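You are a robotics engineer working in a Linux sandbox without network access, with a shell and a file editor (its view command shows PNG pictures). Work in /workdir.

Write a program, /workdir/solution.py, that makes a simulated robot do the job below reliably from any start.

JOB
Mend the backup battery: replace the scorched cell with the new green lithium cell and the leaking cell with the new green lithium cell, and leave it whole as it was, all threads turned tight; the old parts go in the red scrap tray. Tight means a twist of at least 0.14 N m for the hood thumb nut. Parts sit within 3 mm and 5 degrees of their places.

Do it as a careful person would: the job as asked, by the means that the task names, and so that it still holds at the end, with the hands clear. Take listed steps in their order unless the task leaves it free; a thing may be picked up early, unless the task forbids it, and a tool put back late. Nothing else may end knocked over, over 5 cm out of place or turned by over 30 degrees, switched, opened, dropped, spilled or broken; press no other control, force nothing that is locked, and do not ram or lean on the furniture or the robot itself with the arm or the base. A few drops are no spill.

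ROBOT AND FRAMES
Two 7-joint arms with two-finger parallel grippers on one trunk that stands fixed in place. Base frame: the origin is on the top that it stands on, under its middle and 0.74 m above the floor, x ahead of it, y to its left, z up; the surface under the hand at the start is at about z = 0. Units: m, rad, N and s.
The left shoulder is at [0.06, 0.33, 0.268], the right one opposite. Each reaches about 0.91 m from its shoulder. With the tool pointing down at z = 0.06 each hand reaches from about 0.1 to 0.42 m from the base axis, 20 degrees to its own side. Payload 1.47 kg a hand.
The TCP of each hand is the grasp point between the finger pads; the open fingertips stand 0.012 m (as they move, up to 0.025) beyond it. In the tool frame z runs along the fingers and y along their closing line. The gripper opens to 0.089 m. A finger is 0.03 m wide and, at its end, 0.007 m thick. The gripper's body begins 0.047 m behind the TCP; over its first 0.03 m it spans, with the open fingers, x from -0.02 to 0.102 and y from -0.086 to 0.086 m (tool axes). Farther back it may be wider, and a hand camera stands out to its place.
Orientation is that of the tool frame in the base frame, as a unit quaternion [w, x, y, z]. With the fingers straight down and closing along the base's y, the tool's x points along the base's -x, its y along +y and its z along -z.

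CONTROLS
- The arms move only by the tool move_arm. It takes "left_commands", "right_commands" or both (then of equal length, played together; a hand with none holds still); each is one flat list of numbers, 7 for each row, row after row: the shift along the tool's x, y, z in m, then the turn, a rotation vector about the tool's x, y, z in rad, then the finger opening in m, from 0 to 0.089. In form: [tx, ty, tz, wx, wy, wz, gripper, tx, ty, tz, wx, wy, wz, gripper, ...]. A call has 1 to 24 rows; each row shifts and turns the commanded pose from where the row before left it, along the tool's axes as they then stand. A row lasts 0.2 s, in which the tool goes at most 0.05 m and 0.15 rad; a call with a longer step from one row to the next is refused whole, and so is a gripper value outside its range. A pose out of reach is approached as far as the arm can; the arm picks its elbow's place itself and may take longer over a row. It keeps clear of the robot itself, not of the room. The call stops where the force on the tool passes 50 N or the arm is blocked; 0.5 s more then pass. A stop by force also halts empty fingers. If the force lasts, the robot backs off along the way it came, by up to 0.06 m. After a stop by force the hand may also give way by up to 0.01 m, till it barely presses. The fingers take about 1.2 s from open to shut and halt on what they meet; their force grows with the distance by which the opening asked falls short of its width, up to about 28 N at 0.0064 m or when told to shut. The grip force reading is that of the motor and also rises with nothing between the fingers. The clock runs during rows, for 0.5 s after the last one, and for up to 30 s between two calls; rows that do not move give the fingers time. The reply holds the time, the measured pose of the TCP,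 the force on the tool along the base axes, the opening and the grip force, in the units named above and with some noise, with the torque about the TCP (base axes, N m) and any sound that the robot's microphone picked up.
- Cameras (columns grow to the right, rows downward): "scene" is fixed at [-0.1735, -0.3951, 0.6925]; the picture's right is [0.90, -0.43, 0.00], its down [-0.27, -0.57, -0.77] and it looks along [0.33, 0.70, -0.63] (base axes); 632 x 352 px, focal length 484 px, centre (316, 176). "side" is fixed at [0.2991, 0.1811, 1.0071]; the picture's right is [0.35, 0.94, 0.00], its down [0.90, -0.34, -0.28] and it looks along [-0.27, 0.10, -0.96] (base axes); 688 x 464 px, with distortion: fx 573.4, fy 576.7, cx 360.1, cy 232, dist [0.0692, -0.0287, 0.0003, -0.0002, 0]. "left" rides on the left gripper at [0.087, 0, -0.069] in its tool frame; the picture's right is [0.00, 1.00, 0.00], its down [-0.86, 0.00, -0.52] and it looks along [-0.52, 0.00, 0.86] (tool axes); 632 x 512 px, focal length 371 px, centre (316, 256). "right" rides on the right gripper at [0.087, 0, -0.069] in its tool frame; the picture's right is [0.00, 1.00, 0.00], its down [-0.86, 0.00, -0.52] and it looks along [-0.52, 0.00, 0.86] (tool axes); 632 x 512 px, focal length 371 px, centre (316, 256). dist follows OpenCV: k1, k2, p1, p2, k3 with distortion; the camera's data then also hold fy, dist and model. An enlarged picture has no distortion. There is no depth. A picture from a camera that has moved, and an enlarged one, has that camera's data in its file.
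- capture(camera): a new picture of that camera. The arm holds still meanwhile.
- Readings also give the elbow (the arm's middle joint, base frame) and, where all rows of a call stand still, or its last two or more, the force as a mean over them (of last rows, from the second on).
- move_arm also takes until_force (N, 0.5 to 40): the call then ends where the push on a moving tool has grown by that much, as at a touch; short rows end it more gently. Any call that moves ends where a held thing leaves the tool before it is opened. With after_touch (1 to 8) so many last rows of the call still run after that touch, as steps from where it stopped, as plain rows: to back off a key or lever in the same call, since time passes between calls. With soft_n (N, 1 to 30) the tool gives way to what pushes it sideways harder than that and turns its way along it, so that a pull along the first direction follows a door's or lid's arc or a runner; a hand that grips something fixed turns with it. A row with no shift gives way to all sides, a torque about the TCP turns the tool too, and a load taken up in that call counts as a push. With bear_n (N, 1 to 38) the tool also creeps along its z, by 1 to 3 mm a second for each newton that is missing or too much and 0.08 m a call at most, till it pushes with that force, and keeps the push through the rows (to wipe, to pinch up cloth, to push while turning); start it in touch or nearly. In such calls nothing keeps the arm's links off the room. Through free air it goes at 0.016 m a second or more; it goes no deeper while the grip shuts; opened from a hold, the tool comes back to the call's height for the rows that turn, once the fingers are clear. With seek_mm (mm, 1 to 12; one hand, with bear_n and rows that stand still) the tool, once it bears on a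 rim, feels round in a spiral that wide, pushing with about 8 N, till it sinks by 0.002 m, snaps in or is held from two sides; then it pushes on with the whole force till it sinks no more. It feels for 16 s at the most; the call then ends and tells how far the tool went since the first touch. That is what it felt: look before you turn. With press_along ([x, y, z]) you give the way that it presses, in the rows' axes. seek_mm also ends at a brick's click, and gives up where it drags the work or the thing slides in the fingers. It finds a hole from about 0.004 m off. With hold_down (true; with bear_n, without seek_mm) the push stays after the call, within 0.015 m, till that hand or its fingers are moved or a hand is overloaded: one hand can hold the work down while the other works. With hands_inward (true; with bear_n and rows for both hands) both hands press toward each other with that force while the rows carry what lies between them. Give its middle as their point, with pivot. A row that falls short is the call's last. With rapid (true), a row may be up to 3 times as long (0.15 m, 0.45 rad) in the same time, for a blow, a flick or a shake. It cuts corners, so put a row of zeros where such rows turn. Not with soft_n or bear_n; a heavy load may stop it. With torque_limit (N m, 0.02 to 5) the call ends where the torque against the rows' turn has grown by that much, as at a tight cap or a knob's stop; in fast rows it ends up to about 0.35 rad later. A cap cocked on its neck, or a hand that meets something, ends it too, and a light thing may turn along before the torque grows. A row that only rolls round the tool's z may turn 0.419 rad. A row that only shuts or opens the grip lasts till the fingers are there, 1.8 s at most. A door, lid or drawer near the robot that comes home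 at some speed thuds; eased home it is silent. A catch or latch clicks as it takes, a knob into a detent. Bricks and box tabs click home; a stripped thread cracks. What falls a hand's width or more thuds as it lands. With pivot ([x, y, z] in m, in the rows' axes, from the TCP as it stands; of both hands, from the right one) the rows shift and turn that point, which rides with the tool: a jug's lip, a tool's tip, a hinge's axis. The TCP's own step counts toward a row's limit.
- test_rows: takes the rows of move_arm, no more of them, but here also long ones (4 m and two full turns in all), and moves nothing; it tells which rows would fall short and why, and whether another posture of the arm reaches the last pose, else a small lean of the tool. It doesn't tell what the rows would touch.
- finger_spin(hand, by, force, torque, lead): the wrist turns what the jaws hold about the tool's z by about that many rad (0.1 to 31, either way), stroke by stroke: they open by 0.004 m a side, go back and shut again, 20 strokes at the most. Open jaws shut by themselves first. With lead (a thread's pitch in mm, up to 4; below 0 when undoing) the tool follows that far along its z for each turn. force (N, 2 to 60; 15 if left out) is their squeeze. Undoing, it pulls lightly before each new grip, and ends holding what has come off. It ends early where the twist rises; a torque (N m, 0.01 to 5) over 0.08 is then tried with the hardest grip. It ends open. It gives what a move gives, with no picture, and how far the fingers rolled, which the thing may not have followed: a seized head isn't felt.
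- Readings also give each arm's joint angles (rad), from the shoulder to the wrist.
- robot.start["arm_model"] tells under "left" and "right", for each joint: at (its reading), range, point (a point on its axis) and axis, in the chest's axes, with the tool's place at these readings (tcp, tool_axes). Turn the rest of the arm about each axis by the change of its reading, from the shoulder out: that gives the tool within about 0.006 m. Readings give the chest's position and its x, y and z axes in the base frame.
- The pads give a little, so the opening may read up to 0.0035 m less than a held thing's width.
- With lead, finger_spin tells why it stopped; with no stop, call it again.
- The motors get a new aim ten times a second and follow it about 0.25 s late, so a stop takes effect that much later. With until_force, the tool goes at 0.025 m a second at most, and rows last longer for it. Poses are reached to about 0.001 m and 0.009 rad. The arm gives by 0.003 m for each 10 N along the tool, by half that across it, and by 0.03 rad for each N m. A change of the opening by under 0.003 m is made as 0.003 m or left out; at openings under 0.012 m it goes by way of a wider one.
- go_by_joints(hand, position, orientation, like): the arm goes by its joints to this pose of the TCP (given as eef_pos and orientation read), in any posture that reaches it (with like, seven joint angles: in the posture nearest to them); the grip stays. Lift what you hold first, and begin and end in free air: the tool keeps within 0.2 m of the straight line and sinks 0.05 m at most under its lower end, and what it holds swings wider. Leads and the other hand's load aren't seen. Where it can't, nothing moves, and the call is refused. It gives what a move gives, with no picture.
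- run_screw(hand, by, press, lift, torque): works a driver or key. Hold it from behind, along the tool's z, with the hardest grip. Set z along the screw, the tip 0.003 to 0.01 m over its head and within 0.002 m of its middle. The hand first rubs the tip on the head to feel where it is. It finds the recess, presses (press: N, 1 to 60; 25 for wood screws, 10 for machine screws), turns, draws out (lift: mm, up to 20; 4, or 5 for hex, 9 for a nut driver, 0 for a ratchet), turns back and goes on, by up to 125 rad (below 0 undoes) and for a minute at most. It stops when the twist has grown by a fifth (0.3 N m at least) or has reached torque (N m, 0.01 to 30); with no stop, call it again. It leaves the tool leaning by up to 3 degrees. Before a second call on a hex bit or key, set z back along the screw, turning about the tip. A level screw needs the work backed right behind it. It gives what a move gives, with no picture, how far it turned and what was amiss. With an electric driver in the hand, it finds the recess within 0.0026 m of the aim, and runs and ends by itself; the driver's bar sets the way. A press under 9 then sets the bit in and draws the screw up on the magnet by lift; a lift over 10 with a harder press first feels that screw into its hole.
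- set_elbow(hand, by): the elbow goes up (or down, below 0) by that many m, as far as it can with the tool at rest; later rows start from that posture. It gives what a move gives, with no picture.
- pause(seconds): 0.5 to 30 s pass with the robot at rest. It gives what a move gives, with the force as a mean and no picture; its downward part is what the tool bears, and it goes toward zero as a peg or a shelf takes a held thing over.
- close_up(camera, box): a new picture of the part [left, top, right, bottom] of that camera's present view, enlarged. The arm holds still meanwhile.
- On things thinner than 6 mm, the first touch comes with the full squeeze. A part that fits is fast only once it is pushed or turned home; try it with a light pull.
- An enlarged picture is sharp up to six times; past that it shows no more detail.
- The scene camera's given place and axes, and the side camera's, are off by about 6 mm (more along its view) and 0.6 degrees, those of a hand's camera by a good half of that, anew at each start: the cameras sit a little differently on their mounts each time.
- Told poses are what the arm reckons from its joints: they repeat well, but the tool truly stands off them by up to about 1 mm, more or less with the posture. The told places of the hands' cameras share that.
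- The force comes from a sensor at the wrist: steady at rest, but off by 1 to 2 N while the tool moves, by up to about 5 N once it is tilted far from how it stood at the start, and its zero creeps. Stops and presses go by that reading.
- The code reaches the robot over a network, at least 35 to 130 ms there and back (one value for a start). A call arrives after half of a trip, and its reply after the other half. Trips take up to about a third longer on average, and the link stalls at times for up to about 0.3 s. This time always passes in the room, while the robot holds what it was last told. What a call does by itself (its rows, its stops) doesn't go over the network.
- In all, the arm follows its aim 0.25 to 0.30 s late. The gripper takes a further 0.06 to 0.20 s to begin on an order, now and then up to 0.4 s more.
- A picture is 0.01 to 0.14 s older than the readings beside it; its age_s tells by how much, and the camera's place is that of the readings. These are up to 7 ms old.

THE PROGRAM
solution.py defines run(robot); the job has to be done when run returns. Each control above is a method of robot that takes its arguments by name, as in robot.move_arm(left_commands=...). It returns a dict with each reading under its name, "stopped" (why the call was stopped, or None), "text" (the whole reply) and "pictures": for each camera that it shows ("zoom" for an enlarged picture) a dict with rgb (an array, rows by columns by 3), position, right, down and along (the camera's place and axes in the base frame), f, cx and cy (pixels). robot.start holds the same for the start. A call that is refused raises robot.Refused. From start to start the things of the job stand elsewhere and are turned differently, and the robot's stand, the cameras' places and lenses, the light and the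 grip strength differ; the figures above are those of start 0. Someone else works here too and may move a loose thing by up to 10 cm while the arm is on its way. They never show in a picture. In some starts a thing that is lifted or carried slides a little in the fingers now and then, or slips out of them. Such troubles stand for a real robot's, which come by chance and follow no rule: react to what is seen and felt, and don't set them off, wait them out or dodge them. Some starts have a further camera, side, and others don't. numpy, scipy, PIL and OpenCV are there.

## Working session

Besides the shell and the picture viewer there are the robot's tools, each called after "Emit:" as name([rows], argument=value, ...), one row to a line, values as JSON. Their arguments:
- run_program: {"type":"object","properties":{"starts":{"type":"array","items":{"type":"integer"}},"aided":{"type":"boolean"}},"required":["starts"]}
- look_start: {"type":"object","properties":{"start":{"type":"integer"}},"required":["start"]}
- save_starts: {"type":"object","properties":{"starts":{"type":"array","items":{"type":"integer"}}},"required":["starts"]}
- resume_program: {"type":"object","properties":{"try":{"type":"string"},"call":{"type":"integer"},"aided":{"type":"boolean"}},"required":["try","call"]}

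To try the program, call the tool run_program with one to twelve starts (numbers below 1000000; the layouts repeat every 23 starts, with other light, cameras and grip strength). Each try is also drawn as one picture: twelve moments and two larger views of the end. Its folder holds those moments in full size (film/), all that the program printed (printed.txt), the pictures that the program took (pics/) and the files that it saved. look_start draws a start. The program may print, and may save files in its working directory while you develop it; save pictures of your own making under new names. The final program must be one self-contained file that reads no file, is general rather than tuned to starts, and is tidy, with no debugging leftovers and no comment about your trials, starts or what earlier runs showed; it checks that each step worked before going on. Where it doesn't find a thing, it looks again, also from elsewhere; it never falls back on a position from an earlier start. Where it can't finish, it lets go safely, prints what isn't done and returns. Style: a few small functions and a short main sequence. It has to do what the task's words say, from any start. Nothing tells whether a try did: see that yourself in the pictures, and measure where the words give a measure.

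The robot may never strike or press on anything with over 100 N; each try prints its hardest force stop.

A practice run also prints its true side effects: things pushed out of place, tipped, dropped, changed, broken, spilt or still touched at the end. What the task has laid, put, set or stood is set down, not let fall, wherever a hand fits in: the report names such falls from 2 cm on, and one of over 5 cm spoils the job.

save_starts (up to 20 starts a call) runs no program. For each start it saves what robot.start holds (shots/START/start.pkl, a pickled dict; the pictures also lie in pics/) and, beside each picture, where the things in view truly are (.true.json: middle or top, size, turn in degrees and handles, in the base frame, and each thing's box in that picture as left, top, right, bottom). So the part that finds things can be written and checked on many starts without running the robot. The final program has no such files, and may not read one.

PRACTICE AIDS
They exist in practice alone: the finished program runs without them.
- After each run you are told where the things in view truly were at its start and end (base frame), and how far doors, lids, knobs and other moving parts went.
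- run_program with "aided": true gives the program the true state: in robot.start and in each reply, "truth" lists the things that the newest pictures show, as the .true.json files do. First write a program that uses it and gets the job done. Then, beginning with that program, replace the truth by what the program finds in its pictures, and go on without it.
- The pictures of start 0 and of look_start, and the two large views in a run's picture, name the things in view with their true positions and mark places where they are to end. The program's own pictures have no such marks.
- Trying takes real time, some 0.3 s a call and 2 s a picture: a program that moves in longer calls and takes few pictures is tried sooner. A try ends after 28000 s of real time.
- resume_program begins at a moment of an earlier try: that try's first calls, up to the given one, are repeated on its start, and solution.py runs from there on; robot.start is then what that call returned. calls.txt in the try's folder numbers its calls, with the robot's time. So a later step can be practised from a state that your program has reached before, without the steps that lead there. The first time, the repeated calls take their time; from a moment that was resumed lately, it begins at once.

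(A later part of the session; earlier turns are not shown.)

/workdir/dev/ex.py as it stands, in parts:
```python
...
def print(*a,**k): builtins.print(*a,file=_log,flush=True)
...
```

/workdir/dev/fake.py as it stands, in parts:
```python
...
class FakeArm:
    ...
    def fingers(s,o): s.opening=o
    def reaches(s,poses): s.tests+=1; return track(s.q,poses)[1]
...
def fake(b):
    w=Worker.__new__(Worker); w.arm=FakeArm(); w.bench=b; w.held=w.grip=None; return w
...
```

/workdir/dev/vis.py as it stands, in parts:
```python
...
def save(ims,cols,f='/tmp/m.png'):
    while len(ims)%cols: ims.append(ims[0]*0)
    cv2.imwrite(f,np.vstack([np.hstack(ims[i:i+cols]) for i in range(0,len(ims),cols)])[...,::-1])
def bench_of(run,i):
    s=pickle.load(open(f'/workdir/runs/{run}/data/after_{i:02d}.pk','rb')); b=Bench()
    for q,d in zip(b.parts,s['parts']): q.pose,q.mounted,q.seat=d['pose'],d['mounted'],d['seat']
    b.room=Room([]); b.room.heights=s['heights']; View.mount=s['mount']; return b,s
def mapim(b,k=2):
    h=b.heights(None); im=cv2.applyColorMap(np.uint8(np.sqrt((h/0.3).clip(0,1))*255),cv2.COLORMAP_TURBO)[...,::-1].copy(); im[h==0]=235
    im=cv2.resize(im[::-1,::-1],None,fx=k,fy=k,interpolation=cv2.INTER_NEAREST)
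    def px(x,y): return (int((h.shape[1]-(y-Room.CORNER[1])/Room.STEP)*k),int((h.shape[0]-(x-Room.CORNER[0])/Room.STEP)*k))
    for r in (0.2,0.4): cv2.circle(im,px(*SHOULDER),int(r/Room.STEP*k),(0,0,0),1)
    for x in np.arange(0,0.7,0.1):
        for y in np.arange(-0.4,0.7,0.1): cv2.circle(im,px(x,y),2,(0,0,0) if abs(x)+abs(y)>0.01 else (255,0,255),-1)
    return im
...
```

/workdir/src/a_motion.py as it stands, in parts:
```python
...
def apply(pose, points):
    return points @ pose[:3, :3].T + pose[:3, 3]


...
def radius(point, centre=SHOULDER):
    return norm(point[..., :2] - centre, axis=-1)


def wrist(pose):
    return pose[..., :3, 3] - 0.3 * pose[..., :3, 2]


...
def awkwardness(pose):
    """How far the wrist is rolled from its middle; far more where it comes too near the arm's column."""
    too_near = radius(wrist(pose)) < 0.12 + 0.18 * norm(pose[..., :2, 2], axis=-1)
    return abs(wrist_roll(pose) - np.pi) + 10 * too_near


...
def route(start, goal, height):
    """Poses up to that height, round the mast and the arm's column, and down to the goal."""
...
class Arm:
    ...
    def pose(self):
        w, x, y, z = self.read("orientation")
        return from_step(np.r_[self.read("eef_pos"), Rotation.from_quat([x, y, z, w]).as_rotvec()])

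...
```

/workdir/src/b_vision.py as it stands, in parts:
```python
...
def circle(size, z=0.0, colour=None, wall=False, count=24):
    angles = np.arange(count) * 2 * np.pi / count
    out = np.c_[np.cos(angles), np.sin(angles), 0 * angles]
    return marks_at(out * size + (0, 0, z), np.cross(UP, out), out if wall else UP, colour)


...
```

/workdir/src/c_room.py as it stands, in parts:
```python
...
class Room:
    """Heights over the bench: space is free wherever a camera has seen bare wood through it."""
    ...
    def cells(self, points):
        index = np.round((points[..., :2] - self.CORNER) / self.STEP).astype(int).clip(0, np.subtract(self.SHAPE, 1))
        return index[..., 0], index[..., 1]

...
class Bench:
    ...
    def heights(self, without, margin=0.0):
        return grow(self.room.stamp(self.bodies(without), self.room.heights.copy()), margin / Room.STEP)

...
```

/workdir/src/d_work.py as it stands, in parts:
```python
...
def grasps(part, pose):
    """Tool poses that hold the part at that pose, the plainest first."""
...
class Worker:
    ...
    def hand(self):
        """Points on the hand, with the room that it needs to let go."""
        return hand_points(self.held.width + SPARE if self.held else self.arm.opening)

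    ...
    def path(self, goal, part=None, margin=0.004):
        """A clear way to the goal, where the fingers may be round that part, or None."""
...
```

```bash
cd /workdir; cat src/e_job.py; cat dev/harness.py dev/stub.sh dev/sub.py dev/brief.sh dev/trouble.sh; cat /tmp/l1.py dev/fake.py
```

```text
def stroke(worker, nut):
    """The widest clear stroke round a nut, as the tool's pose at its start and the angle to turn."""
    point, step = nut.pose[:3, 3] + (0, 0, nut.hold + PAD), np.pi / 12
    poses = {k: tool_pose(point, bearing(point) - k * step) for k in range(3, 22)}
    clear = {k for k, pose in poses.items() if worker.bench.overlap(worker.hand(), [pose], 0.008, nut) <= 0}
    spans = [range(low, low + count + 1) for count in (12, 10, 8, 6, 4)
             for low in sorted(clear, key=lambda low: abs(low + count / 2 - 12))]
    for span in filter(clear.issuperset, spans):
        way = worker.path(poses[span[0]], nut)
        if way and worker.arm.reaches(way + [poses[k] for k in span[2::2]]):
            return poses[span[0]], (len(span) - 1) * step
    raise Trouble("there is no room to turn the nut")


def reach_nut(worker, nut):
    """Brings the open fingers round a nut, at the start of a stroke; returns that pose and the stroke's angle."""
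    worker.arm.fingers(nut.width + SPARE)
    worker.locate(nut, stroke(worker, nut)[0])
    start, angle = stroke(worker, nut)
    worker.reach(nut, start)
    return start, angle


def wind_to(worker, nut, start, angle):
    """Opens the fingers and rolls them to that angle of the stroke, at the nut's present height."""
    arm = worker.arm
    arm.fingers(nut.width + 0.01)
    roll(worker, wrist_roll(start) + angle - wrist_roll(arm.aim))
    goal = start @ turn(z=angle)
    goal[2, 3] = nut.pose[2, 3] + nut.hold + PAD
    worker.follow([goal])


def roll(worker, angle, **limit):
    """Rolls the wrist; tells whether the torque limit ended it."""
    count = int(abs(angle) / 0.4) + 1
    stop = worker.arm.send([np.r_[np.zeros(5), angle / count]] * count, **limit)
    if stop and "torque grew" not in stop:
        raise Trouble(f"the wrist stopped: {stop}")
    return bool(stop)


def advance(nut, angle):
    """Follows the nut along its thread."""
    rise = np.clip(nut.seat[2, 3] - angle * PITCH / (2 * np.pi), NUT_TOP, NUT_TOP + THREAD) - nut.seat[2, 3]
    nut.seat, nut.pose = shift(z=rise) @ nut.seat, shift(z=rise) @ nut.pose


def unscrew(worker, nut):
    start, angle = reach_nut(worker, nut)
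    turns = (NUT_TOP + THREAD - nut.seat[2, 3]) / PITCH + 1.2
    for _ in range(int(turns * 2 * np.pi / angle) + 1):
        wind_to(worker, nut, start, angle)
        worker.shut_on(nut)
        roll(worker, -angle)
        advance(nut, -angle)
    wind_to(worker, nut, start, angle / 2)
    worker.take(nut)


def pull_tight(worker, nut, start, angle, wanted):
    """Turns the nut on in small steps; tells whether two in a row met the wanted twist."""
    wind_to(worker, nut, start, 0)
    empty, twists = worker.arm.felt()[5], [0, 0]
    worker.shut_on(nut)
    while min(twists[-2:]) < wanted and 0.075 * (len(twists) - 2) < min(angle, 1.5):
        roll(worker, 0.075)
        twists.append(worker.arm.read("ft_torque")[2] - empty)
    note("   twists", np.array(twists[2:]))
    return min(twists[-2:]) >= wanted


def tighten(worker, nut):
    start, angle = reach_nut(worker, nut)
    wanted, tight = 0.22, False
    for _ in range(int(10 * 2 * np.pi / angle)):
        wind_to(worker, nut, start, 0)
        worker.shut_on(nut)
        seated = roll(worker, angle, torque_limit=0.12)
        advance(nut, wrist_roll(worker.arm.aim) - wrist_roll(start))
        if seated:
            tight, wanted = pull_tight(worker, nut, start, angle, wanted), max(0.18, wanted - 0.01)
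        if tight:
            break
    worker.arm.fingers(nut.width + SPARE)
    worker.rise(0.04)
    if not tight:
        raise Trouble("the nut does not get tight")
    nut.seat[2, 3] = NUT_TOP
    worker.locate(nut, start)
    if not worker.bench.seated(nut):
        raise Trouble("the nut is not down")


def stand_ready(worker, part):
    """Sees to it that a loose part stands upright where the hand can take it from straight above."""
    for _ in range(4):
        if part.mounted or worker.choose(part, lambda tool: tool[2, 2] < -0.999 and part.pose[2, 2] > 0.999) is not None:
            return
        worker.pick(part)
        worker.park()
    raise Trouble(f"the {part.kind} cannot be stood up")


def stand_up_early(worker, cell):
    if worker.choose(cell) is not None:
        stand_ready(worker, cell)


def take_off(worker, part):
    if part.kind == "nut" and part.mounted:
        make_room(worker)
        unscrew(worker, part)
    else:
        worker.pick(part)
    worker.park()


def mount(worker, part):
    battery = worker.bench.battery
    if part.mounted:
        worker.locate(part, grasps(part, part.pose)[0])
        if part.kind == "nut" or worker.bench.seated(part):
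            return
    stand_ready(worker, part)
    worker.pick(part, lambda tool: part.round or worker.path(battery.pose @ part.seat @ inv(part.pose) @ tool, battery))
    seats = spins(part.seat, {"nut": 12, "new cell": 2}.get(part.kind, 1))
    goal = worker.reachable(sorted((battery.pose @ seat for seat in seats), key=lambda goal: awkwardness(goal @ inv(worker.grip))))
    seat = inv(battery.pose) @ goal
    worker.locate(battery, goal @ inv(worker.grip))
    if worker.check_grip() and part.round:
        raise Trouble(f"the {part.kind} has slid in the fingers")
    worker.put(battery.pose @ seat, seated=True)
    if not worker.bench.seated(part):
        raise Trouble(f"the {part.kind} is not in its seat")


def scrap(worker, cell):
    bench, tray = worker.bench, worker.bench.tray

    def scrapped():
        return cell.pose is not None and tray.covers(cell.middle(cell.pose) * (1, 1, 0.3))

    def place():
        heights = bench.heights(cell, 0.016)
        spots = apply(tray.pose, np.array([(0, 0.025, 0), (0, -0.025, 0), (0.02, 0, 0), (-0.02, 0, 0)]))
        goals = [goal for spot in sorted(spots, key=radius) if heights[bench.room.cells(spot)] < 0.01
                 for goal in spins(shift(*spot[:2], 0.004) @ cell.upright, 12)]
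        return worker.reachable(sorted(goals, key=lambda goal: awkwardness(goal @ inv(worker.grip)) // 0.6))

    if tray.pose is None:
        raise Trouble("the tray is not to be seen")
    if not scrapped():
        stand_ready(worker, cell)
        worker.pick(cell)
        worker.locate(tray, place() @ inv(worker.grip))
        worker.check_grip()
        worker.put(place())
        bench.check(cell, worker.locate(tray, worker.arm.aim))
    if not scrapped():
        raise Trouble("the old cell is not in the tray")


def find_bad_cells(worker):
    """The scorched and the leaking cell: their rings are black and rust-coloured instead of white."""
    battery, cells = worker.bench.battery, worker.bench.cells
    worker.arm.fingers(WIDE)
    frames = sorted(spins(battery.pose, 2), key=awkwardness)
    views = worker.views_from([frame @ tool_pose((0.02, y, z), 0) for z in (0.18, 0.24) for frame in frames for y in (0.03, -0.03)], 2)
    worker.bench.check(battery, views)
    rings = [np.vstack([view.sample(apply(cell.pose, circle(0.0054)[:, :3])) for view in views]) for cell in cells]
    if max(np.isnan(ring).mean() for ring in rings) > 0.6:
        raise Trouble("not all cells are in view")
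    red, yellow, light = np.nanmedian(rings, 1).T
    note("rings", red + yellow, light, np.isnan(rings).mean((1, 2)))
    rusty = red + yellow > 0.7
    order = [i for i in np.argsort(light) if not rusty[i]]
    if len(order) != 3 or light[order[1]] - light[order[0]] < 0.5:
        raise Trouble("the bad cells cannot be told from the good ones")
    return cells[order[0]], cells[rusty.argmax()]


def cramped(pose, margin):
    nuts = apply(pose, np.array([(-STUD, 0, 0), (STUD, 0, 0)]))
    return radius(nuts).min() < 0.17 + margin or radius(nuts, MAST).min() < 0.125 + margin


def make_room(worker):
    """Moves the whole battery out a little if it stands too near the robot for the hand to turn the nuts."""
    bench, battery = worker.bench, worker.bench.battery
    if all(nut.mounted for nut in bench.nuts) and cramped(battery.pose, 0):
        worker.pick(battery)
        if bench.home is None:
            bench.home = battery.pose @ shift(z=-battery.pose[2, 3])
        worker.park(lambda goal: not cramped(goal, 0.015) and goal[:3, 0] @ bench.home[:3, 0] > 0.85)


def put_back(worker):
    battery, home = worker.bench.battery, worker.bench.home
    if home is not None and norm(battery.pose[:2, 3] - home[:2, 3]) > 0.015:
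        worker.pick(battery, lambda tool: worker.path(home @ inv(battery.pose) @ tool, battery))
        worker.approach(home @ inv(worker.grip))
        worker.check_grip()
        worker.put(home)


def free_hand(worker):
    """Sets down what the hand still holds, and lifts the open fingers clear."""
    if worker.held and worker.arm.fingers(0.0) > 0.008:
        worker.bench.room.stamp(apply(worker.arm.pose(), worker.load()) * (1, 1, 0.5), worker.bench.room.heights)
        worker.rise(0.035)
        worker.park()
    else:
        if worker.held:
            worker.held.lose()
        worker.held = None
        worker.arm.fingers(min(WIDE, worker.arm.read("gripper_width") + SPARE))
        worker.rise(0.04)


def attempt(worker, step, *things):
    """Does a step; after a mishap it takes stock and tries again."""
    what = " ".join([step.__name__.replace("_", " "), *(thing.kind for thing in things if isinstance(thing, Part))])
    for count in range(8):
        note("=====", what, count, tag=what)
        try:
            if count:
                free_hand(worker)
                worker.survey()
            return step(worker, *things)
        except Exception as trouble:
            print(f"{what}: {trouble}")
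            note("TROUBLE", trouble, "" if isinstance(trouble, Trouble) else __import__("traceback").format_exc())
    raise Trouble(what)


def clear_right_arm(worker):
    arm = Arm(worker.robot, "right")
    arm.move([shift(z=0.36 - arm.aim[2, 3]) @ arm.aim, tool_pose((0.36, -0.2, 0.36), -0.6), tool_pose((0.32, -0.42, 0.36), -1.57)])


def mend(worker):
    bench = worker.bench
    clear_right_arm(worker)
    attempt(worker, Worker.survey)
    for cell in bench.spares:
        attempt(worker, stand_up_early, cell)
    for part in (*bench.nuts, bench.hood, bench.board):
        attempt(worker, take_off, part)
    for old, new in zip(attempt(worker, find_bad_cells), bench.spares):
        attempt(worker, scrap, old)
        new.seat, old.seat = old.seat, None
        attempt(worker, mount, new)
    for part in (bench.board, bench.hood):
        attempt(worker, mount, part)
    for nut in bench.nuts:
        attempt(worker, mount, nut)
        attempt(worker, tighten, nut)
    attempt(worker, put_back)


def run(robot):
    worker = Worker(robot)
    try:
        mend(worker)
        print("The battery is mended.")
    except Trouble as trouble:
        print(f"Not done: '{trouble}' and the steps after it.")
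        with contextlib.suppress(Trouble, robot.Refused):
            free_hand(worker)
        if worker.held:
            worker.arm.move([shift(z=-0.3) @ worker.arm.aim], pace=0.005, until_force=4)
            worker.arm.fingers(worker.held.width + SPARE)
    worker.arm.move([shift(z=HIGH - worker.arm.aim[2, 3]) @ worker.arm.aim])
import time, pickle, numpy as np, builtins, os, glob, traceback, sys, shutil
_log=open('log.txt','w')
def log(*a): builtins.print(*a,file=_log,flush=True)
def fmt(x):
    if isinstance(x,(float,np.floating)): return '%.3f'%x
    if isinstance(x,np.ndarray): return '['+' '.join(('%.4f' if np.max(np.abs(x))<0.7 else '%.2f')%v for v in x.ravel())+']'
    return str(x)
STATE={'tag':'','worker':None,'proxy':None}
def note(*a,tag=None):
    if tag: STATE['tag']=tag; a=(*a,'@%d'%STATE['proxy'].n)
    log(*[fmt(x) for x in a])
class Proxy:
    def __init__(s,robot,n=0):
        s.r=robot; s.start=robot.start; s.Refused=robot.Refused; s.n=n; s.t0=time.time(); s.last=robot.start; s.tests=0; s.why=''
        os.makedirs('data',exist_ok=True)
    def __getattr__(s,name):
        f=getattr(s.r,name)
        def g(**k):
            s.n+=1
            try: r=f(**k)
            except s.Refused as e:
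                log('#%d'%s.n,name,'REFUSED',e); raise
            if name=='test_rows':
                if 'every row' not in r['text']: s.tests+=1; s.why=r['text'][:160].replace('\n',' ')
                return r
            if s.tests: log('   (%d tests failed; last: %s)'%(s.tests,s.why)); s.tests=0
            if name in('capture','close_up'):
                import cv2
                w=STATE['worker']; pic=dict(list(r['pictures'].values())[0]); pic['png']=cv2.imencode('.png',pic.pop('rgb'))[1]
                st=dict(wood=w.wood,mount=STATE['View'].mount,held=w.held and w.bench.parts.index(w.held),grip=w.grip,parts=[(p.kind,p.pose,p.mounted,p.seat) for p in w.bench.parts]) if w else {}
                pickle.dump(dict(pic=pic,truth=r.get('truth'),tag=STATE['tag'],state=st,reply={a:b for a,b in s.last.items() if a not in('pictures','truth','text','arm_model')}),open('data/%04d.pkl'%s.n,'wb'))
                log('#%d'%s.n,name)
            else:
                h='right' if ('right_commands' in k or k.get('hand')=='right') else 'left'
                s.last=r
                known=('time_s','left_','right_','chest','stopped')
                extra=[l[:150] for l in r['text'].split('\n') if l and not l.startswith(known) and 'joints allow' not in l and 'head pan' not in l and name!='set_elbow']
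                kk={a:b for a,b in k.items() if 'commands' not in a and a not in('like','orientation','hand','press_along')}
                n=len(k.get(h+'_commands',[]))//7
                log('#%d'%s.n,'%.0f/%.0f'%(r['time_s'],time.time()-s.t0),name[:4],h[0],n,kk or '','p',r[h+'_eef_pos'],'F',r[h+'_contact_force'],'Tz',r[h+'_ft_torque'][2],'w',r[h+'_gripper_width'],'J',[round(j,1) for j in r[h+'_joint angles']],('STOP '+r['stopped'][:70]) if r['stopped'] else '',*extra)
            return r
        return g
def main(robot,patch=None,resume=None):
    """resume=(run dir name, call number): skips the attempts before that call."""
    src='\n'.join(open(f).read() for f in sorted(glob.glob('/workdir/src/*.py')))
    open('source.py','w').write(src)
    G={'note':note,'__name__':'job'}; exec(compile(src,'source.py','exec'),G)
    init=G['Worker'].__init__
    def grab(self,r): init(self,r); STATE['worker']=self
    G['Worker'].__init__=grab; STATE['View']=G['View']
    p=Proxy(robot,resume[1] if resume else 0); STATE['proxy']=p
    att=G['attempt']; count=[0]
    if resume: G['clear_right_arm']=lambda w:None
    def attempt(worker,step,*things):
        b=worker.bench; i=count[0]; count[0]+=1
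        if resume:
            f='/workdir/runs/%s/data/after_%02d.pk'%(resume[0],i)
            if os.path.exists(f) and pickle.load(open(f,'rb'))['n']<=resume[1]:
                shutil.copy(f,'data/'); return restore(G,worker,f)
        res=att(worker,step,*things)
        pickle.dump(dict(n=p.n,res=[b.parts.index(q) for q in res] if isinstance(res,(list,tuple)) else res,home=b.home,parts=[dict(vars(q)) for q in b.parts],heights=b.room and b.room.heights,wood=worker.wood,mount=G['View'].mount,aim=worker.arm.aim,opening=worker.arm.opening),open('data/after_%02d.pk'%i,'wb'))
        return res
    G['attempt']=attempt
    if patch: patch(G)
    try: G['run'](p)
    except Exception:
        log(traceback.format_exc()); raise
def restore(G,worker,file):
    s=pickle.load(open(file,'rb')); b=worker.bench
    for q,d in zip(b.parts,s['parts']): q.pose,q.mounted,q.seat=d['pose'],d['mounted'],d['seat']
    b.home=s.get('home'); b.room=G['Room']([]); b.room.heights=s['heights']; worker.wood=s['wood']; G['View'].mount=s['mount']; G['View'].calibrated=True; worker.arm.opening=s['opening']
    return [b.parts[i] for i in s['res']] if isinstance(s['res'],list) else s['res']
#!/bin/bash
# usage: stub.sh [run call]
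if [ -n "$1" ]; then R="resume=('$1',$2)"; fi
cat > /workdir/solution.py <<F
import sys
sys.path.insert(0,'/workdir/dev')
import harness
def run(robot): harness.main(robot,$R)
F
def sub(f,a,b,c=1):
    f={'a':'a_motion','b':'b_vision','c':'c_room','d':'d_work','e':'e_job'}.get(f,f); f='/workdir/src/%s.py'%f
    s=open(f).read(); assert s.count(a)>=1,(f,a); open(f,'w').write(s.replace(a,b) if c==0 else s.replace(a,b,c))
def between(f,a,b,new):
    f={'a':'a_motion','b':'b_vision','c':'c_room','d':'d_work','e':'e_job'}.get(f,f); f='/workdir/src/%s.py'%f
    s=open(f).read(); i=s.index(a); j=s.index(b,i+1) if b else len(s); open(f,'w').write(s[:i]+new+s[j:])
#!/bin/bash
grep -v -E '^#[0-9]+ ([0-9/]+ (move|set_)|capture)' "$1/log.txt" | cut -c1-${2:-150}
#!/bin/bash
# context of each trouble: RUN [lines before] [how many] [width]
grep -v -E '^#[0-9]+ (capture|[0-9/]+ set_)' /workdir/runs/$1/log.txt | sed 's/ J \[[^]]*\]//; s/stopped in row/row/; s/(left hand): //' | grep -m ${3:-99} -B ${2:-3} TROUBLE | cut -c1-${4:-170}
import sys; sys.path.insert(0,'/workdir/dev')
from fake import *
for run in sys.argv[1:]:
    b,s=bench_of(run,0); w=fake(b)
    for c in b.spares:
        print(run,c.pose[:3,3].round(3),'lying' if c.pose[2,2]<0.5 else 'up'); raise_cell(w,c)
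from ik import *
class FakeArm:
    def __init__(s): s.q=np.array([-0.56,-0.8,0,2.3,0,1.6,-0.56]); s.aim=fk(s.q)[0]; s.opening=0.034; s.tests=0
    def fingers(s,o): s.opening=o
    def reaches(s,poses): s.tests+=1; return track(s.q,poses)[1]
    def go(s,poses): s.q,ok=track(s.q,poses); s.aim=poses[-1]; return ok
def fake(b):
    w=Worker.__new__(Worker); w.arm=FakeArm(); w.bench=b; w.held=w.grip=None; return w
def desc(T): return 'p(%.3f %.3f %.3f) r%.2f tilt %.0f w%.2f'%(*T[:3,3],radius(T[:3,3]),np.degrees(np.arcsin(-T[2,0])),radius(wrist(T)))
def raise_cell(w,c):
    for k in range(3):
        if c.pose[2,2]>0.9 and w.choose(c,lambda t:t[2,2]<-0.999) is not None: return True
        tool=w.choose(c)
        if tool is None: print('     no grasp'); return False
        w.arm.go(w.path(tool,c)); print('     grasp',desc(tool),w.arm.q.round(1)); w.held=c; w.grip=inv(tool)@c.pose; w.arm.go([shift(z=0.012)@tool])
        w.check_grip=lambda:0; w.approach=lambda g:0
        def put(goal):
            t=goal@inv(w.grip); w.arm.go(w.path(t)); print('     put  ',desc(t),'up' if goal[2,2]>0.9 else 'lying',w.arm.q.round(1)); c.pose=goal; w.held=None; w.arm.go([shift(z=0.04)@t])
        w.put=put; t0=time.process_time()
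        try: w.park()
        except Trouble as e: print('    ',e); w.held=None; return False
        finally: print('      %.1fs'%(time.process_time()-t0),w.arm.tests)
import time
```

```bash
cd /workdir; cat dev/vis.py dev/ik.py dev/load.py; ls runs; nproc; free -g | head -2
```

```text
from load import *
def note(*a): print(*[np.round(x,4 if np.max(np.abs(x))<1 else 2) if isinstance(x,(float,np.ndarray,np.floating)) else x for x in a])
exec(source(),globals())
CAM=shift(0.087,0,-0.069); CAM[:3,:3]=np.array([[0,1,0],[-0.8557,0,-0.5175],[-0.5175,0,0.8557]]).T
def toolpose(d):
    if 'left_orientation' not in d.get('reply',{}):
        p=d['pic']; T=shift(*p['position']); T[:3,:3]=np.c_[p['right'],p['down'],p['along']]; return T@inv(CAM)
    w,x,y,z=d['reply']['left_orientation']
    return from_step(np.r_[d['reply']['left_eef_pos'],Rotation.from_quat([x,y,z,w]).as_rotvec()])
def mkview(d,wood):
    T=toolpose(d); v=View(d['pic'],wood,[apply(T,b) for b in finger_boxes(d.get('reply',{}).get('left_gripper_width',0.089))]); v.rgb=d['pic']['rgb']; return v
def truth(S,name):
    o={}
    for d in S:
        for t in d['truth'] or []:
            if name in t['name'] and 'centre' in t: o[tuple(t['centre'])]=t
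    return list(o.values())
def draw(v,items,size=None,scale=3):
    im=v.rgb.copy(); im[np.isnan(v.layers[0])]//=2; im[np.isnan(v.layers[0]),2]+=60
    im=cv2.resize(im,None,fx=scale,fy=scale,interpolation=cv2.INTER_CUBIC); allp=[]
    for marks,pose in items:
        val,w=v.match(marks,pose[None]); T=inv(v.told@View.mount)@pose
        p=apply(T,marks[:,:3]); a=np.cross(p,marks[:,3:6]@T[:3,:3].T); px=v.pixels(p+marks[:,9:10]*a/norm(a,axis=1,keepdims=True))
        for q,m,x,ww in zip(px,marks,val[0],w[0]):
            if ww>0.2:
                allp.append(q); c=((0,255,255) if x>0.4 else (255,0,255)) if m[10]<0 else ((0,0,255) if x>0.5 else (255,255,0))
                cv2.circle(im,tuple(((q+.5)*scale*16-8).astype(int)),24,c,-1,cv2.LINE_AA,4)
    if size:
        c=(np.mean(allp,0)*scale if allp else np.array([316,256])*scale)
        im=cv2.getRectSubPix(im,size,tuple(map(float,c)))
    return im
def save(ims,cols,f='/tmp/m.png'):
    while len(ims)%cols: ims.append(ims[0]*0)
    cv2.imwrite(f,np.vstack([np.hstack(ims[i:i+cols]) for i in range(0,len(ims),cols)])[...,::-1])
def bench_of(run,i):
    s=pickle.load(open(f'/workdir/runs/{run}/data/after_{i:02d}.pk','rb')); b=Bench()
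    for q,d in zip(b.parts,s['parts']): q.pose,q.mounted,q.seat=d['pose'],d['mounted'],d['seat']
    b.room=Room([]); b.room.heights=s['heights']; View.mount=s['mount']; return b,s
def mapim(b,k=2):
    h=b.heights(None); im=cv2.applyColorMap(np.uint8(np.sqrt((h/0.3).clip(0,1))*255),cv2.COLORMAP_TURBO)[...,::-1].copy(); im[h==0]=235
    im=cv2.resize(im[::-1,::-1],None,fx=k,fy=k,interpolation=cv2.INTER_NEAREST)
    def px(x,y): return (int((h.shape[1]-(y-Room.CORNER[1])/Room.STEP)*k),int((h.shape[0]-(x-Room.CORNER[0])/Room.STEP)*k))
    for r in (0.2,0.4): cv2.circle(im,px(*SHOULDER),int(r/Room.STEP*k),(0,0,0),1)
    for x in np.arange(0,0.7,0.1):
        for y in np.arange(-0.4,0.7,0.1): cv2.circle(im,px(x,y),2,(0,0,0) if abs(x)+abs(y)>0.01 else (255,0,255),-1)
    return im
def state_view(d):
    st=d['state']; View.mount=st['mount']; b=Bench()
    for q,(k,p,m,s) in zip(b.parts,st['parts']): q.pose,q.mounted,q.seat=p,m,s
    return mkview(d,st['wood']),b
from vis import *
M=pickle.load(open(glob.glob('/workdir/shots/*/start.pkl')[0],'rb'))['arm_model']['left']
AT=np.array(M['at']); RG=np.array(M['range']); PT=np.array(M['point'])+(0,0,0.2682); AX=np.array(M['axis'])/norm(M['axis'],axis=1)[:,None]
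T0=shift(*(np.array(M['tcp'])+(0,0,0.2682))); T0[:3,:3]=np.array(M['tool_axes']).T
def fk(q):
    T=np.eye(4); R=Rotation.from_rotvec(AX*(q-AT)[:,None]).as_matrix(); Jm=[]
    for i in range(7):
        Jm.append((T[:3,:3]@AX[i],apply(T,PT[i]))); A=np.eye(4); A[:3,:3]=R[i]; A[:3,3]=PT[i]-R[i]@PT[i]; T=T@A
    T=T@T0
    return T,np.array([np.r_[np.cross(a,T[:3,3]-p),a] for a,p in Jm]).T
def step(q,goal,lock=False,it=12):
    for _ in range(it):
        T,Jm=fk(q); e=np.r_[goal[:3,3]-T[:3,3],Rotation.from_matrix(goal[:3,:3]@T[:3,:3].T).as_rotvec()]
        if norm(e)<3e-4: return q,True
        if lock: Jm[:,2]=0
        for k in range(3):
            d=Jm.T@np.linalg.solve(Jm@Jm.T+1e-5*np.eye(6),e); hit=((q+d<RG[:,0])&(q-RG[:,0]<1e-3))|((q+d>RG[:,1])&(RG[:,1]-q<1e-3))
            if not hit.any(): break
            Jm[:,hit]=0
        q=(q+d/max(1,abs(d).max()/0.3)).clip(*RG.T)
    return q,norm(e)<3e-3
def track(q,poses,lock=False):
    here=fk(q)[0]
    for p in poses:
        w=to_step(inv(here)@p); n=int(max(norm(w[:3])/0.04,norm(w[3:])/0.15))+1
        for k in range(1,n+1):
            q,ok=step(q,here@from_step(w*k/n),lock)
            if not ok: return q,False
        here=p
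    return q,True
import pickle,glob,sys,numpy as np,cv2,json
def shot(f):
    d=pickle.load(open(f,'rb')); d['file']=f; d['n']=int(f[-8:-4])
    if 'png' in d['pic']: d['pic']['rgb']=cv2.imdecode(d['pic']['png'],1)
    return d
def shots(run,lo=0,hi=99999):
    return [shot(f) for f in sorted(glob.glob(f'/workdir/runs/{run}/data/*.pkl')) if lo<=int(f[-8:-4])<=hi]
def source(*names):
    return '\n'.join(open(f).read() for f in sorted(glob.glob('/workdir/src/*.py')) if not names or f.split('/')[-1][0] in names)
def pic(path):
    p=json.load(open(path+'.json')); p={k:(np.array(v) if isinstance(v,list) else v) for k,v in p.items()}
    p['rgb']=cv2.imread(path+'.png')[...,::-1].copy(); return p
003_start0
004_start0
005_start10
006_start10
007_start10
008_start10
009_start10
010_start10
011_start10
012_start10
013_start10
014_start10
015_start10
016_start10
017_start21
017_start9
018_start23
018_start32
019_start15
019_start22
020_start10
021_start10
022_start10
023_start10
024_start0
024_start22
024_start3
024_start5
025_start22
026_start1
026_start2
026_start4
026_start6
026_start7
026_start8
027_start11
027_start12
027_start13
027_start3
027_start7
027_start9
028_start14
028_start15
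028_start16
028_start17
028_start18
028_start9
2
               total        used        free      shared  buff/cache   available
Mem:               3           0           3           0           0           3
```

View /workdir/start0/pics/000_scene.png

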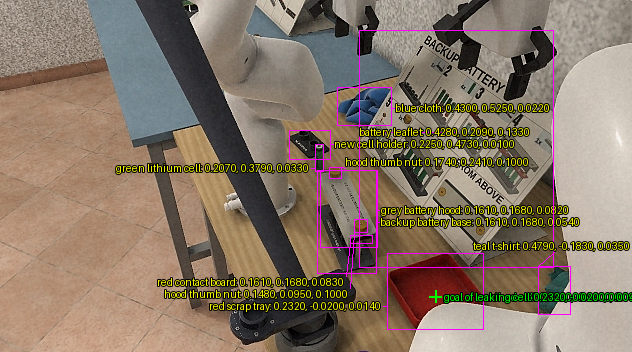

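```bash
cd /workdir/dev; cat > /tmp/v1.py <<'E'
import sys; sys.path.insert(0,'/workdir/dev')
from fake import *
ims=[]
for run in sys.argv[1:]:
    b,s=bench_of(run,0); im=mapim(b,4)
    h=b.room.heights
    def px(x,y,k=4): return (int((h.shape[1]-(y-Room.CORNER[1])/Room.STEP)*k),int((h.shape[0]-(x-Room.CORNER[0])/Room.STEP)*k))
    for c in b.spares:
        cv2.circle(im,px(*c.pose[:2,3]),5,(255,0,0),-1)
    ims.append(im[200:700,100:800])
    for p in b.parts[:3]+b.spares: print(run,p.kind,p.pose[:3,3].round(3) if p.pose is not None else None)
save(ims,2)
E
python3 /tmp/v1.py 024_start5 027_start7 028_start17 028_start15
```

```text
024_start5 battery [0.145 0.067 0.   ]
024_start5 tray [ 0.158 -0.133  0.026]
024_start5 holder [0.198 0.361 0.018]
024_start5 new cell [0.22  0.272 0.065]
024_start5 new cell [0.302 0.3   0.008]
027_start7 battery [ 0.312  0.305 -0.   ]
027_start7 tray [0.246 0.032 0.026]
027_start7 holder [0.198 0.419 0.018]
027_start7 new cell [0.139 0.492 0.064]
027_start7 new cell [0.285 0.448 0.008]
028_start17 battery [ 0.287  0.16  -0.   ]
028_start17 tray [ 0.132 -0.04   0.025]
028_start17 holder [0.208 0.365 0.019]
028_start17 new cell [0.163 0.213 0.009]
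028_start17 new cell [0.249 0.258 0.009]
028_start15 battery [0.281 0.09  0.   ]
028_start15 tray [ 0.236 -0.091  0.026]
028_start15 holder [0.216 0.309 0.019]
028_start15 new cell [0.118 0.245 0.008]
028_start15 new cell [0.258 0.423 0.009]
```

View /tmp/m.png

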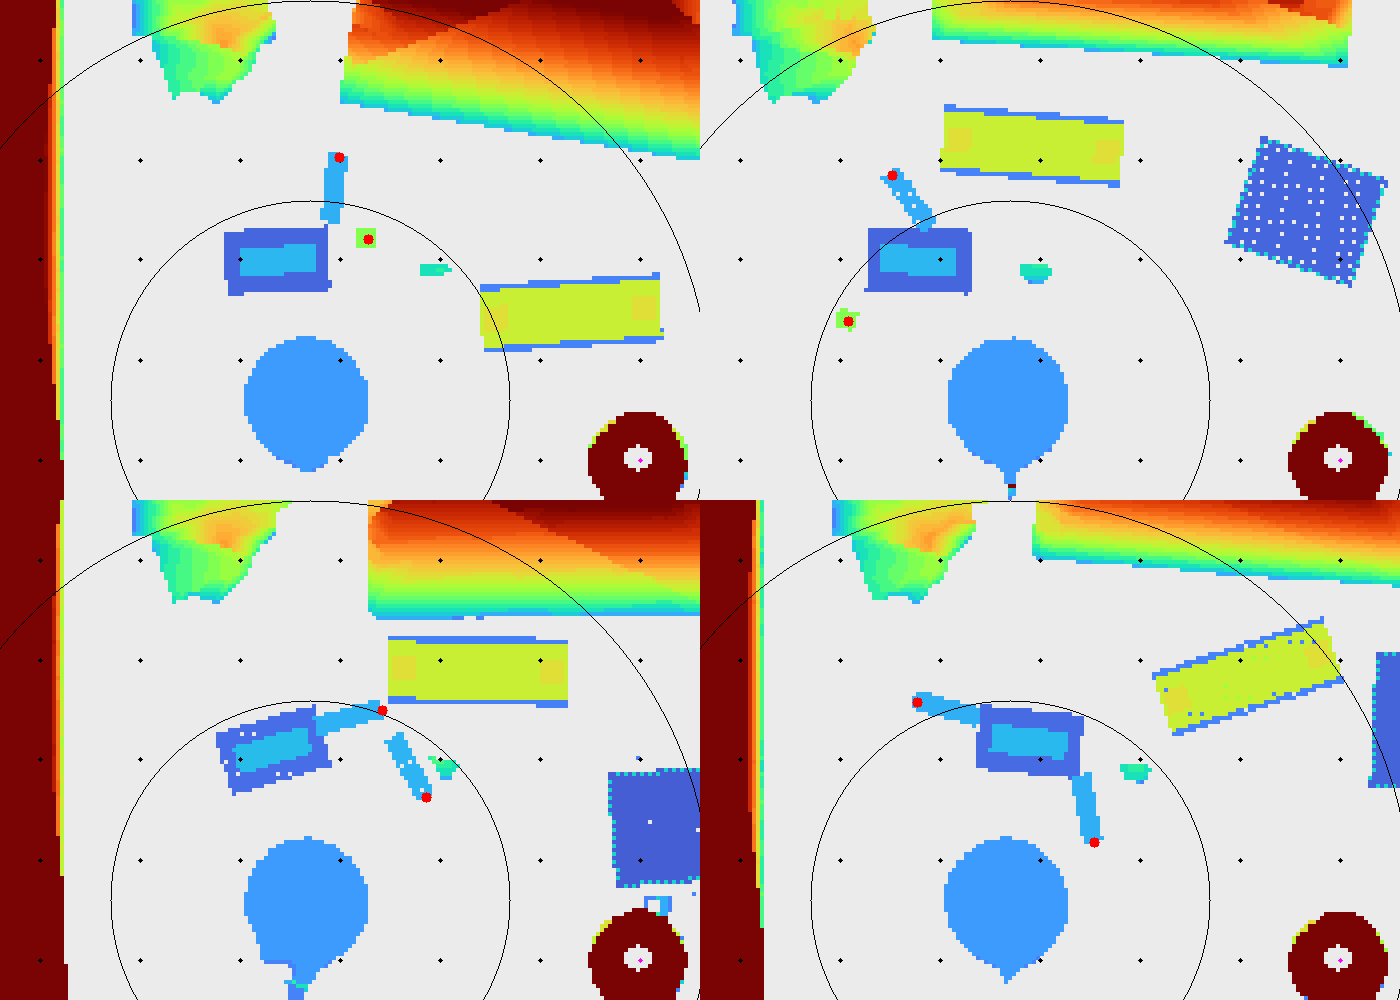

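```bash
cd /workdir/dev; cat > /tmp/l2.py <<'E'
import sys; sys.path.insert(0,'/workdir/dev')
from fake import *
for run in sys.argv[1:]:
    b,s=bench_of(run,0); w=fake(b)
    for c in b.spares:
        if c.pose[2,2]>0.5: continue
        print(run,c.pose[:3,3].round(3))
        w.arm.fingers(c.width+SPARE)
        for g,t in zip(RAISING_GRIPS+CARRYING_GRIPS,grasps(c,c.pose)):
            pts=apply(t,w.hand()); ov=b.heights(c,0.004)[b.room.cells(pts)]-pts[:,2]; i=ov.argmax()
            b.hood.mounted=False
            if awkwardness(t)<10: print('  ',np.round(g,3),'awk %.2f wr %.2f ov %.3f'%(awkwardness(t),radius(wrist(t)),ov[i]),w.hand()[i].round(3),pts[i].round(3),w.arm.reaches(route(w.arm.aim,t,0.3)))
E
python3 /tmp/l2.py 024_start5 028_start17
```

```text
024_start5 [0.302 0.3   0.008]
   [ 0.    -0.96   0.025] awk 3.14 wr 0.48 ov 0.225 [-0.06  -0.034 -0.166] [0.455 0.249 0.075] True
   [ 0.    -0.84   0.015] awk 3.14 wr 0.46 ov 0.204 [-0.06  -0.048 -0.166] [0.455 0.235 0.096] True
   [3.142 0.44  0.025] awk 0.01 wr 0.35 ov 0.159 [ 0.118  0.023 -0.076] [0.419 0.264 0.049] True
   [3.142 0.44  0.013] awk 0.01 wr 0.36 ov 0.180 [ 0.118  0.006 -0.052] [0.423 0.281 0.028] True
   [0.   0.   0.03] awk 3.13 wr 0.21 ov -0.003 [-0.015 -0.017  0.025] [0.285 0.285 0.003] True
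   [3.142 0.    0.03 ] awk 0.01 wr 0.21 ov 0.025 [ 0.118  0.006 -0.052] [0.389 0.285 0.079] True
   [0.    0.    0.012] awk 3.13 wr 0.23 ov -0.003 [-0.015 -0.017  0.025] [0.303 0.283 0.003] True
   [3.142 0.    0.012] awk 0.01 wr 0.23 ov 0.089 [ 0.118  0.    -0.052] [0.408 0.289 0.079] True
   [0.    0.    0.053] awk 3.13 wr 0.19 ov 0.040 [ 0.015 -0.03   0.003] [0.231 0.278 0.025] True
   [3.142 0.    0.053] awk 0.01 wr 0.19 ov 0.040 [-0.015  0.03   0.003] [0.231 0.278 0.025] True
   [3.142 0.26  0.03 ] awk 0.01 wr 0.29 ov 0.106 [ 0.118  0.023 -0.064] [0.403 0.266 0.062] True
   [3.142 0.26  0.012] awk 0.01 wr 0.31 ov 0.152 [ 0.118  0.023 -0.058] [0.419 0.264 0.056] True
   [3.142 0.26  0.053] awk 0.01 wr 0.27 ov 0.054 [-0.015  0.024  0.025] [0.23  0.284 0.01 ] True
   [3.142 0.44  0.03 ] awk 0.01 wr 0.35 ov 0.148 [ 0.118  0.023 -0.087] [0.419 0.264 0.06 ] True
   [3.142 0.44  0.012] awk 0.01 wr 0.37 ov 0.183 [ 0.118  0.006 -0.058] [0.426 0.281 0.033] True
   [3.142 0.44  0.053] awk 0.01 wr 0.32 ov 0.092 [ 0.118  0.023 -0.105] [0.403 0.266 0.076] True
   [ 0.   -0.5   0.03] awk 3.13 wr 0.36 ov 0.061 [-0.06  -0.048 -0.256] [0.448 0.236 0.227] True
   [ 0.    -0.5    0.012] awk 3.13 wr 0.38 ov 0.095 [-0.06  -0.048 -0.226] [0.452 0.236 0.201] True
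   [ 0.    -0.5    0.053] awk 3.13 wr 0.34 ov 0.048 [ 0.015 -0.024  0.025] [0.229 0.284 0.017] True
028_start17 [0.163 0.213 0.009]
   [0.   0.   0.03] awk 1.17 wr 0.16 ov 0.045 [-0.01   0.021  0.025] [0.19  0.205 0.003] False
   [3.142 0.    0.03 ] awk 1.97 wr 0.16 ov 0.045 [ 0.    -0.021  0.025] [0.199 0.209 0.003] False
   [0.    0.    0.012] awk 1.27 wr 0.16 ov 0.045 [0.01  0.021 0.025] [0.192 0.206 0.003] False
   [3.142 0.    0.012] awk 1.87 wr 0.16 ov 0.045 [-0.015 -0.021  0.025] [0.196 0.208 0.003] False
   [0.    0.    0.053] awk 1.05 wr 0.18 ov 0.026 [ 0.02   0.059 -0.04 ] [0.255 0.196 0.067] True
   [3.142 0.    0.053] awk 2.09 wr 0.18 ov 0.026 [-0.02  -0.065 -0.04 ] [0.258 0.191 0.067] True
   [0.   0.26 0.03] awk 0.81 wr 0.21 ov 0.041 [0.    0.021 0.025] [0.197 0.208 0.007] True
   [0.    0.26  0.012] awk 0.87 wr 0.20 ov 0.045 [0.015 0.024 0.025] [0.195 0.203 0.003] True
   [0.    0.26  0.053] awk 0.73 wr 0.23 ov 0.047 [ 0.015  0.054 -0.02 ] [0.256 0.202 0.046] True
   [0.   0.44 0.03] awk 0.65 wr 0.25 ov 0.048 [ 0.076  0.023 -0.052] [0.285 0.254 0.046] True
   [0.    0.44  0.012] awk 0.70 wr 0.24 ov 0.055 [ 0.094  0.023 -0.052] [0.284 0.253 0.038] True
   [0.    0.44  0.053] awk 0.60 wr 0.27 ov 0.050 [ 0.015  0.043 -0.02 ] [0.255 0.214 0.043] True
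   [ 3.142 -0.5    0.03 ] awk 2.53 wr 0.26 ov 0.041 [-0.005 -0.021  0.025] [0.198 0.209 0.007] True
   [ 3.142 -0.5    0.012] awk 2.49 wr 0.25 ov 0.045 [-0.015 -0.021  0.025] [0.19  0.205 0.003] True
   [ 3.142 -0.5    0.053] awk 2.57 wr 0.28 ov 0.052 [-0.015 -0.043 -0.02 ] [0.256 0.215 0.042] True
028_start17 [0.249 0.258 0.009]
   [ 0.    -0.96   0.025] awk 2.71 wr 0.39 ov 0.073 [-0.015  0.022 -0.03 ] [0.275 0.245 0.034] True
   [ 0.    -0.84   0.015] awk 2.70 wr 0.38 ov 0.079 [-0.015  0.026 -0.014] [0.279 0.25  0.028] True
   [3.142 0.44  0.025] awk 0.61 wr 0.28 ov 0.066 [ 0.118 -0.023 -0.052] [0.302 0.158 0.028] True
   [3.142 0.44  0.013] awk 0.59 wr 0.29 ov 0.066 [ 0.118 -0.023 -0.052] [0.305 0.147 0.028] True
   [0.   0.   0.03] awk 2.09 wr 0.19 ov 0.002 [-0.06   0.021 -0.077] [0.277 0.235 0.104] True
   [3.142 0.    0.03 ] awk 1.06 wr 0.19 ov 0.027 [ 0.052 -0.023 -0.052] [0.278 0.243 0.079] True
   [0.    0.    0.012] awk 2.17 wr 0.20 ov 0.026 [-0.02   0.012 -0.04 ] [0.263 0.253 0.067] True
   [3.142 0.    0.012] awk 0.98 wr 0.20 ov 0.032 [ 0.04  -0.049 -0.047] [0.304 0.244 0.074] True
   [0.    0.    0.053] awk 1.97 wr 0.18 ov 0.002 [ 0.01  -0.017  0.025] [0.215 0.314 0.003] True
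   [3.142 0.    0.053] awk 1.17 wr 0.18 ov 0.027 [ 0.076 -0.023 -0.052] [0.278 0.242 0.079] True
   [3.142 0.26  0.03 ] awk 0.75 wr 0.24 ov 0.043 [ 0.118 -0.023 -0.052] [0.299 0.167 0.05 ] True
   [3.142 0.26  0.012] awk 0.70 wr 0.25 ov 0.054 [ 0.015 -0.017 -0.014] [0.269 0.253 0.04 ] True
   [3.142 0.26  0.053] awk 0.83 wr 0.22 ov 0.047 [ 0.082 -0.023 -0.052] [0.283 0.223 0.059] True
   [3.142 0.44  0.03 ] awk 0.62 wr 0.28 ov 0.066 [ 0.118 -0.023 -0.052] [0.3   0.163 0.028] True
   [3.142 0.44  0.012] awk 0.59 wr 0.29 ov 0.066 [ 0.118 -0.023 -0.052] [0.305 0.146 0.028] True
   [3.142 0.44  0.053] awk 0.67 wr 0.26 ov 0.066 [ 0.118 -0.023 -0.052] [0.294 0.185 0.028] True
   [ 0.   -0.5   0.03] awk 2.55 wr 0.29 ov 0.044 [-0.02   0.026 -0.047] [0.279 0.249 0.063] True
   [ 0.    -0.5    0.012] awk 2.58 wr 0.31 ov 0.067 [-0.015  0.017 -0.003] [0.268 0.254 0.027] True
   [ 0.    -0.5    0.053] awk 2.51 wr 0.27 ov 0.036 [-0.06   0.021 -0.077] [0.281 0.222 0.07 ] True
```

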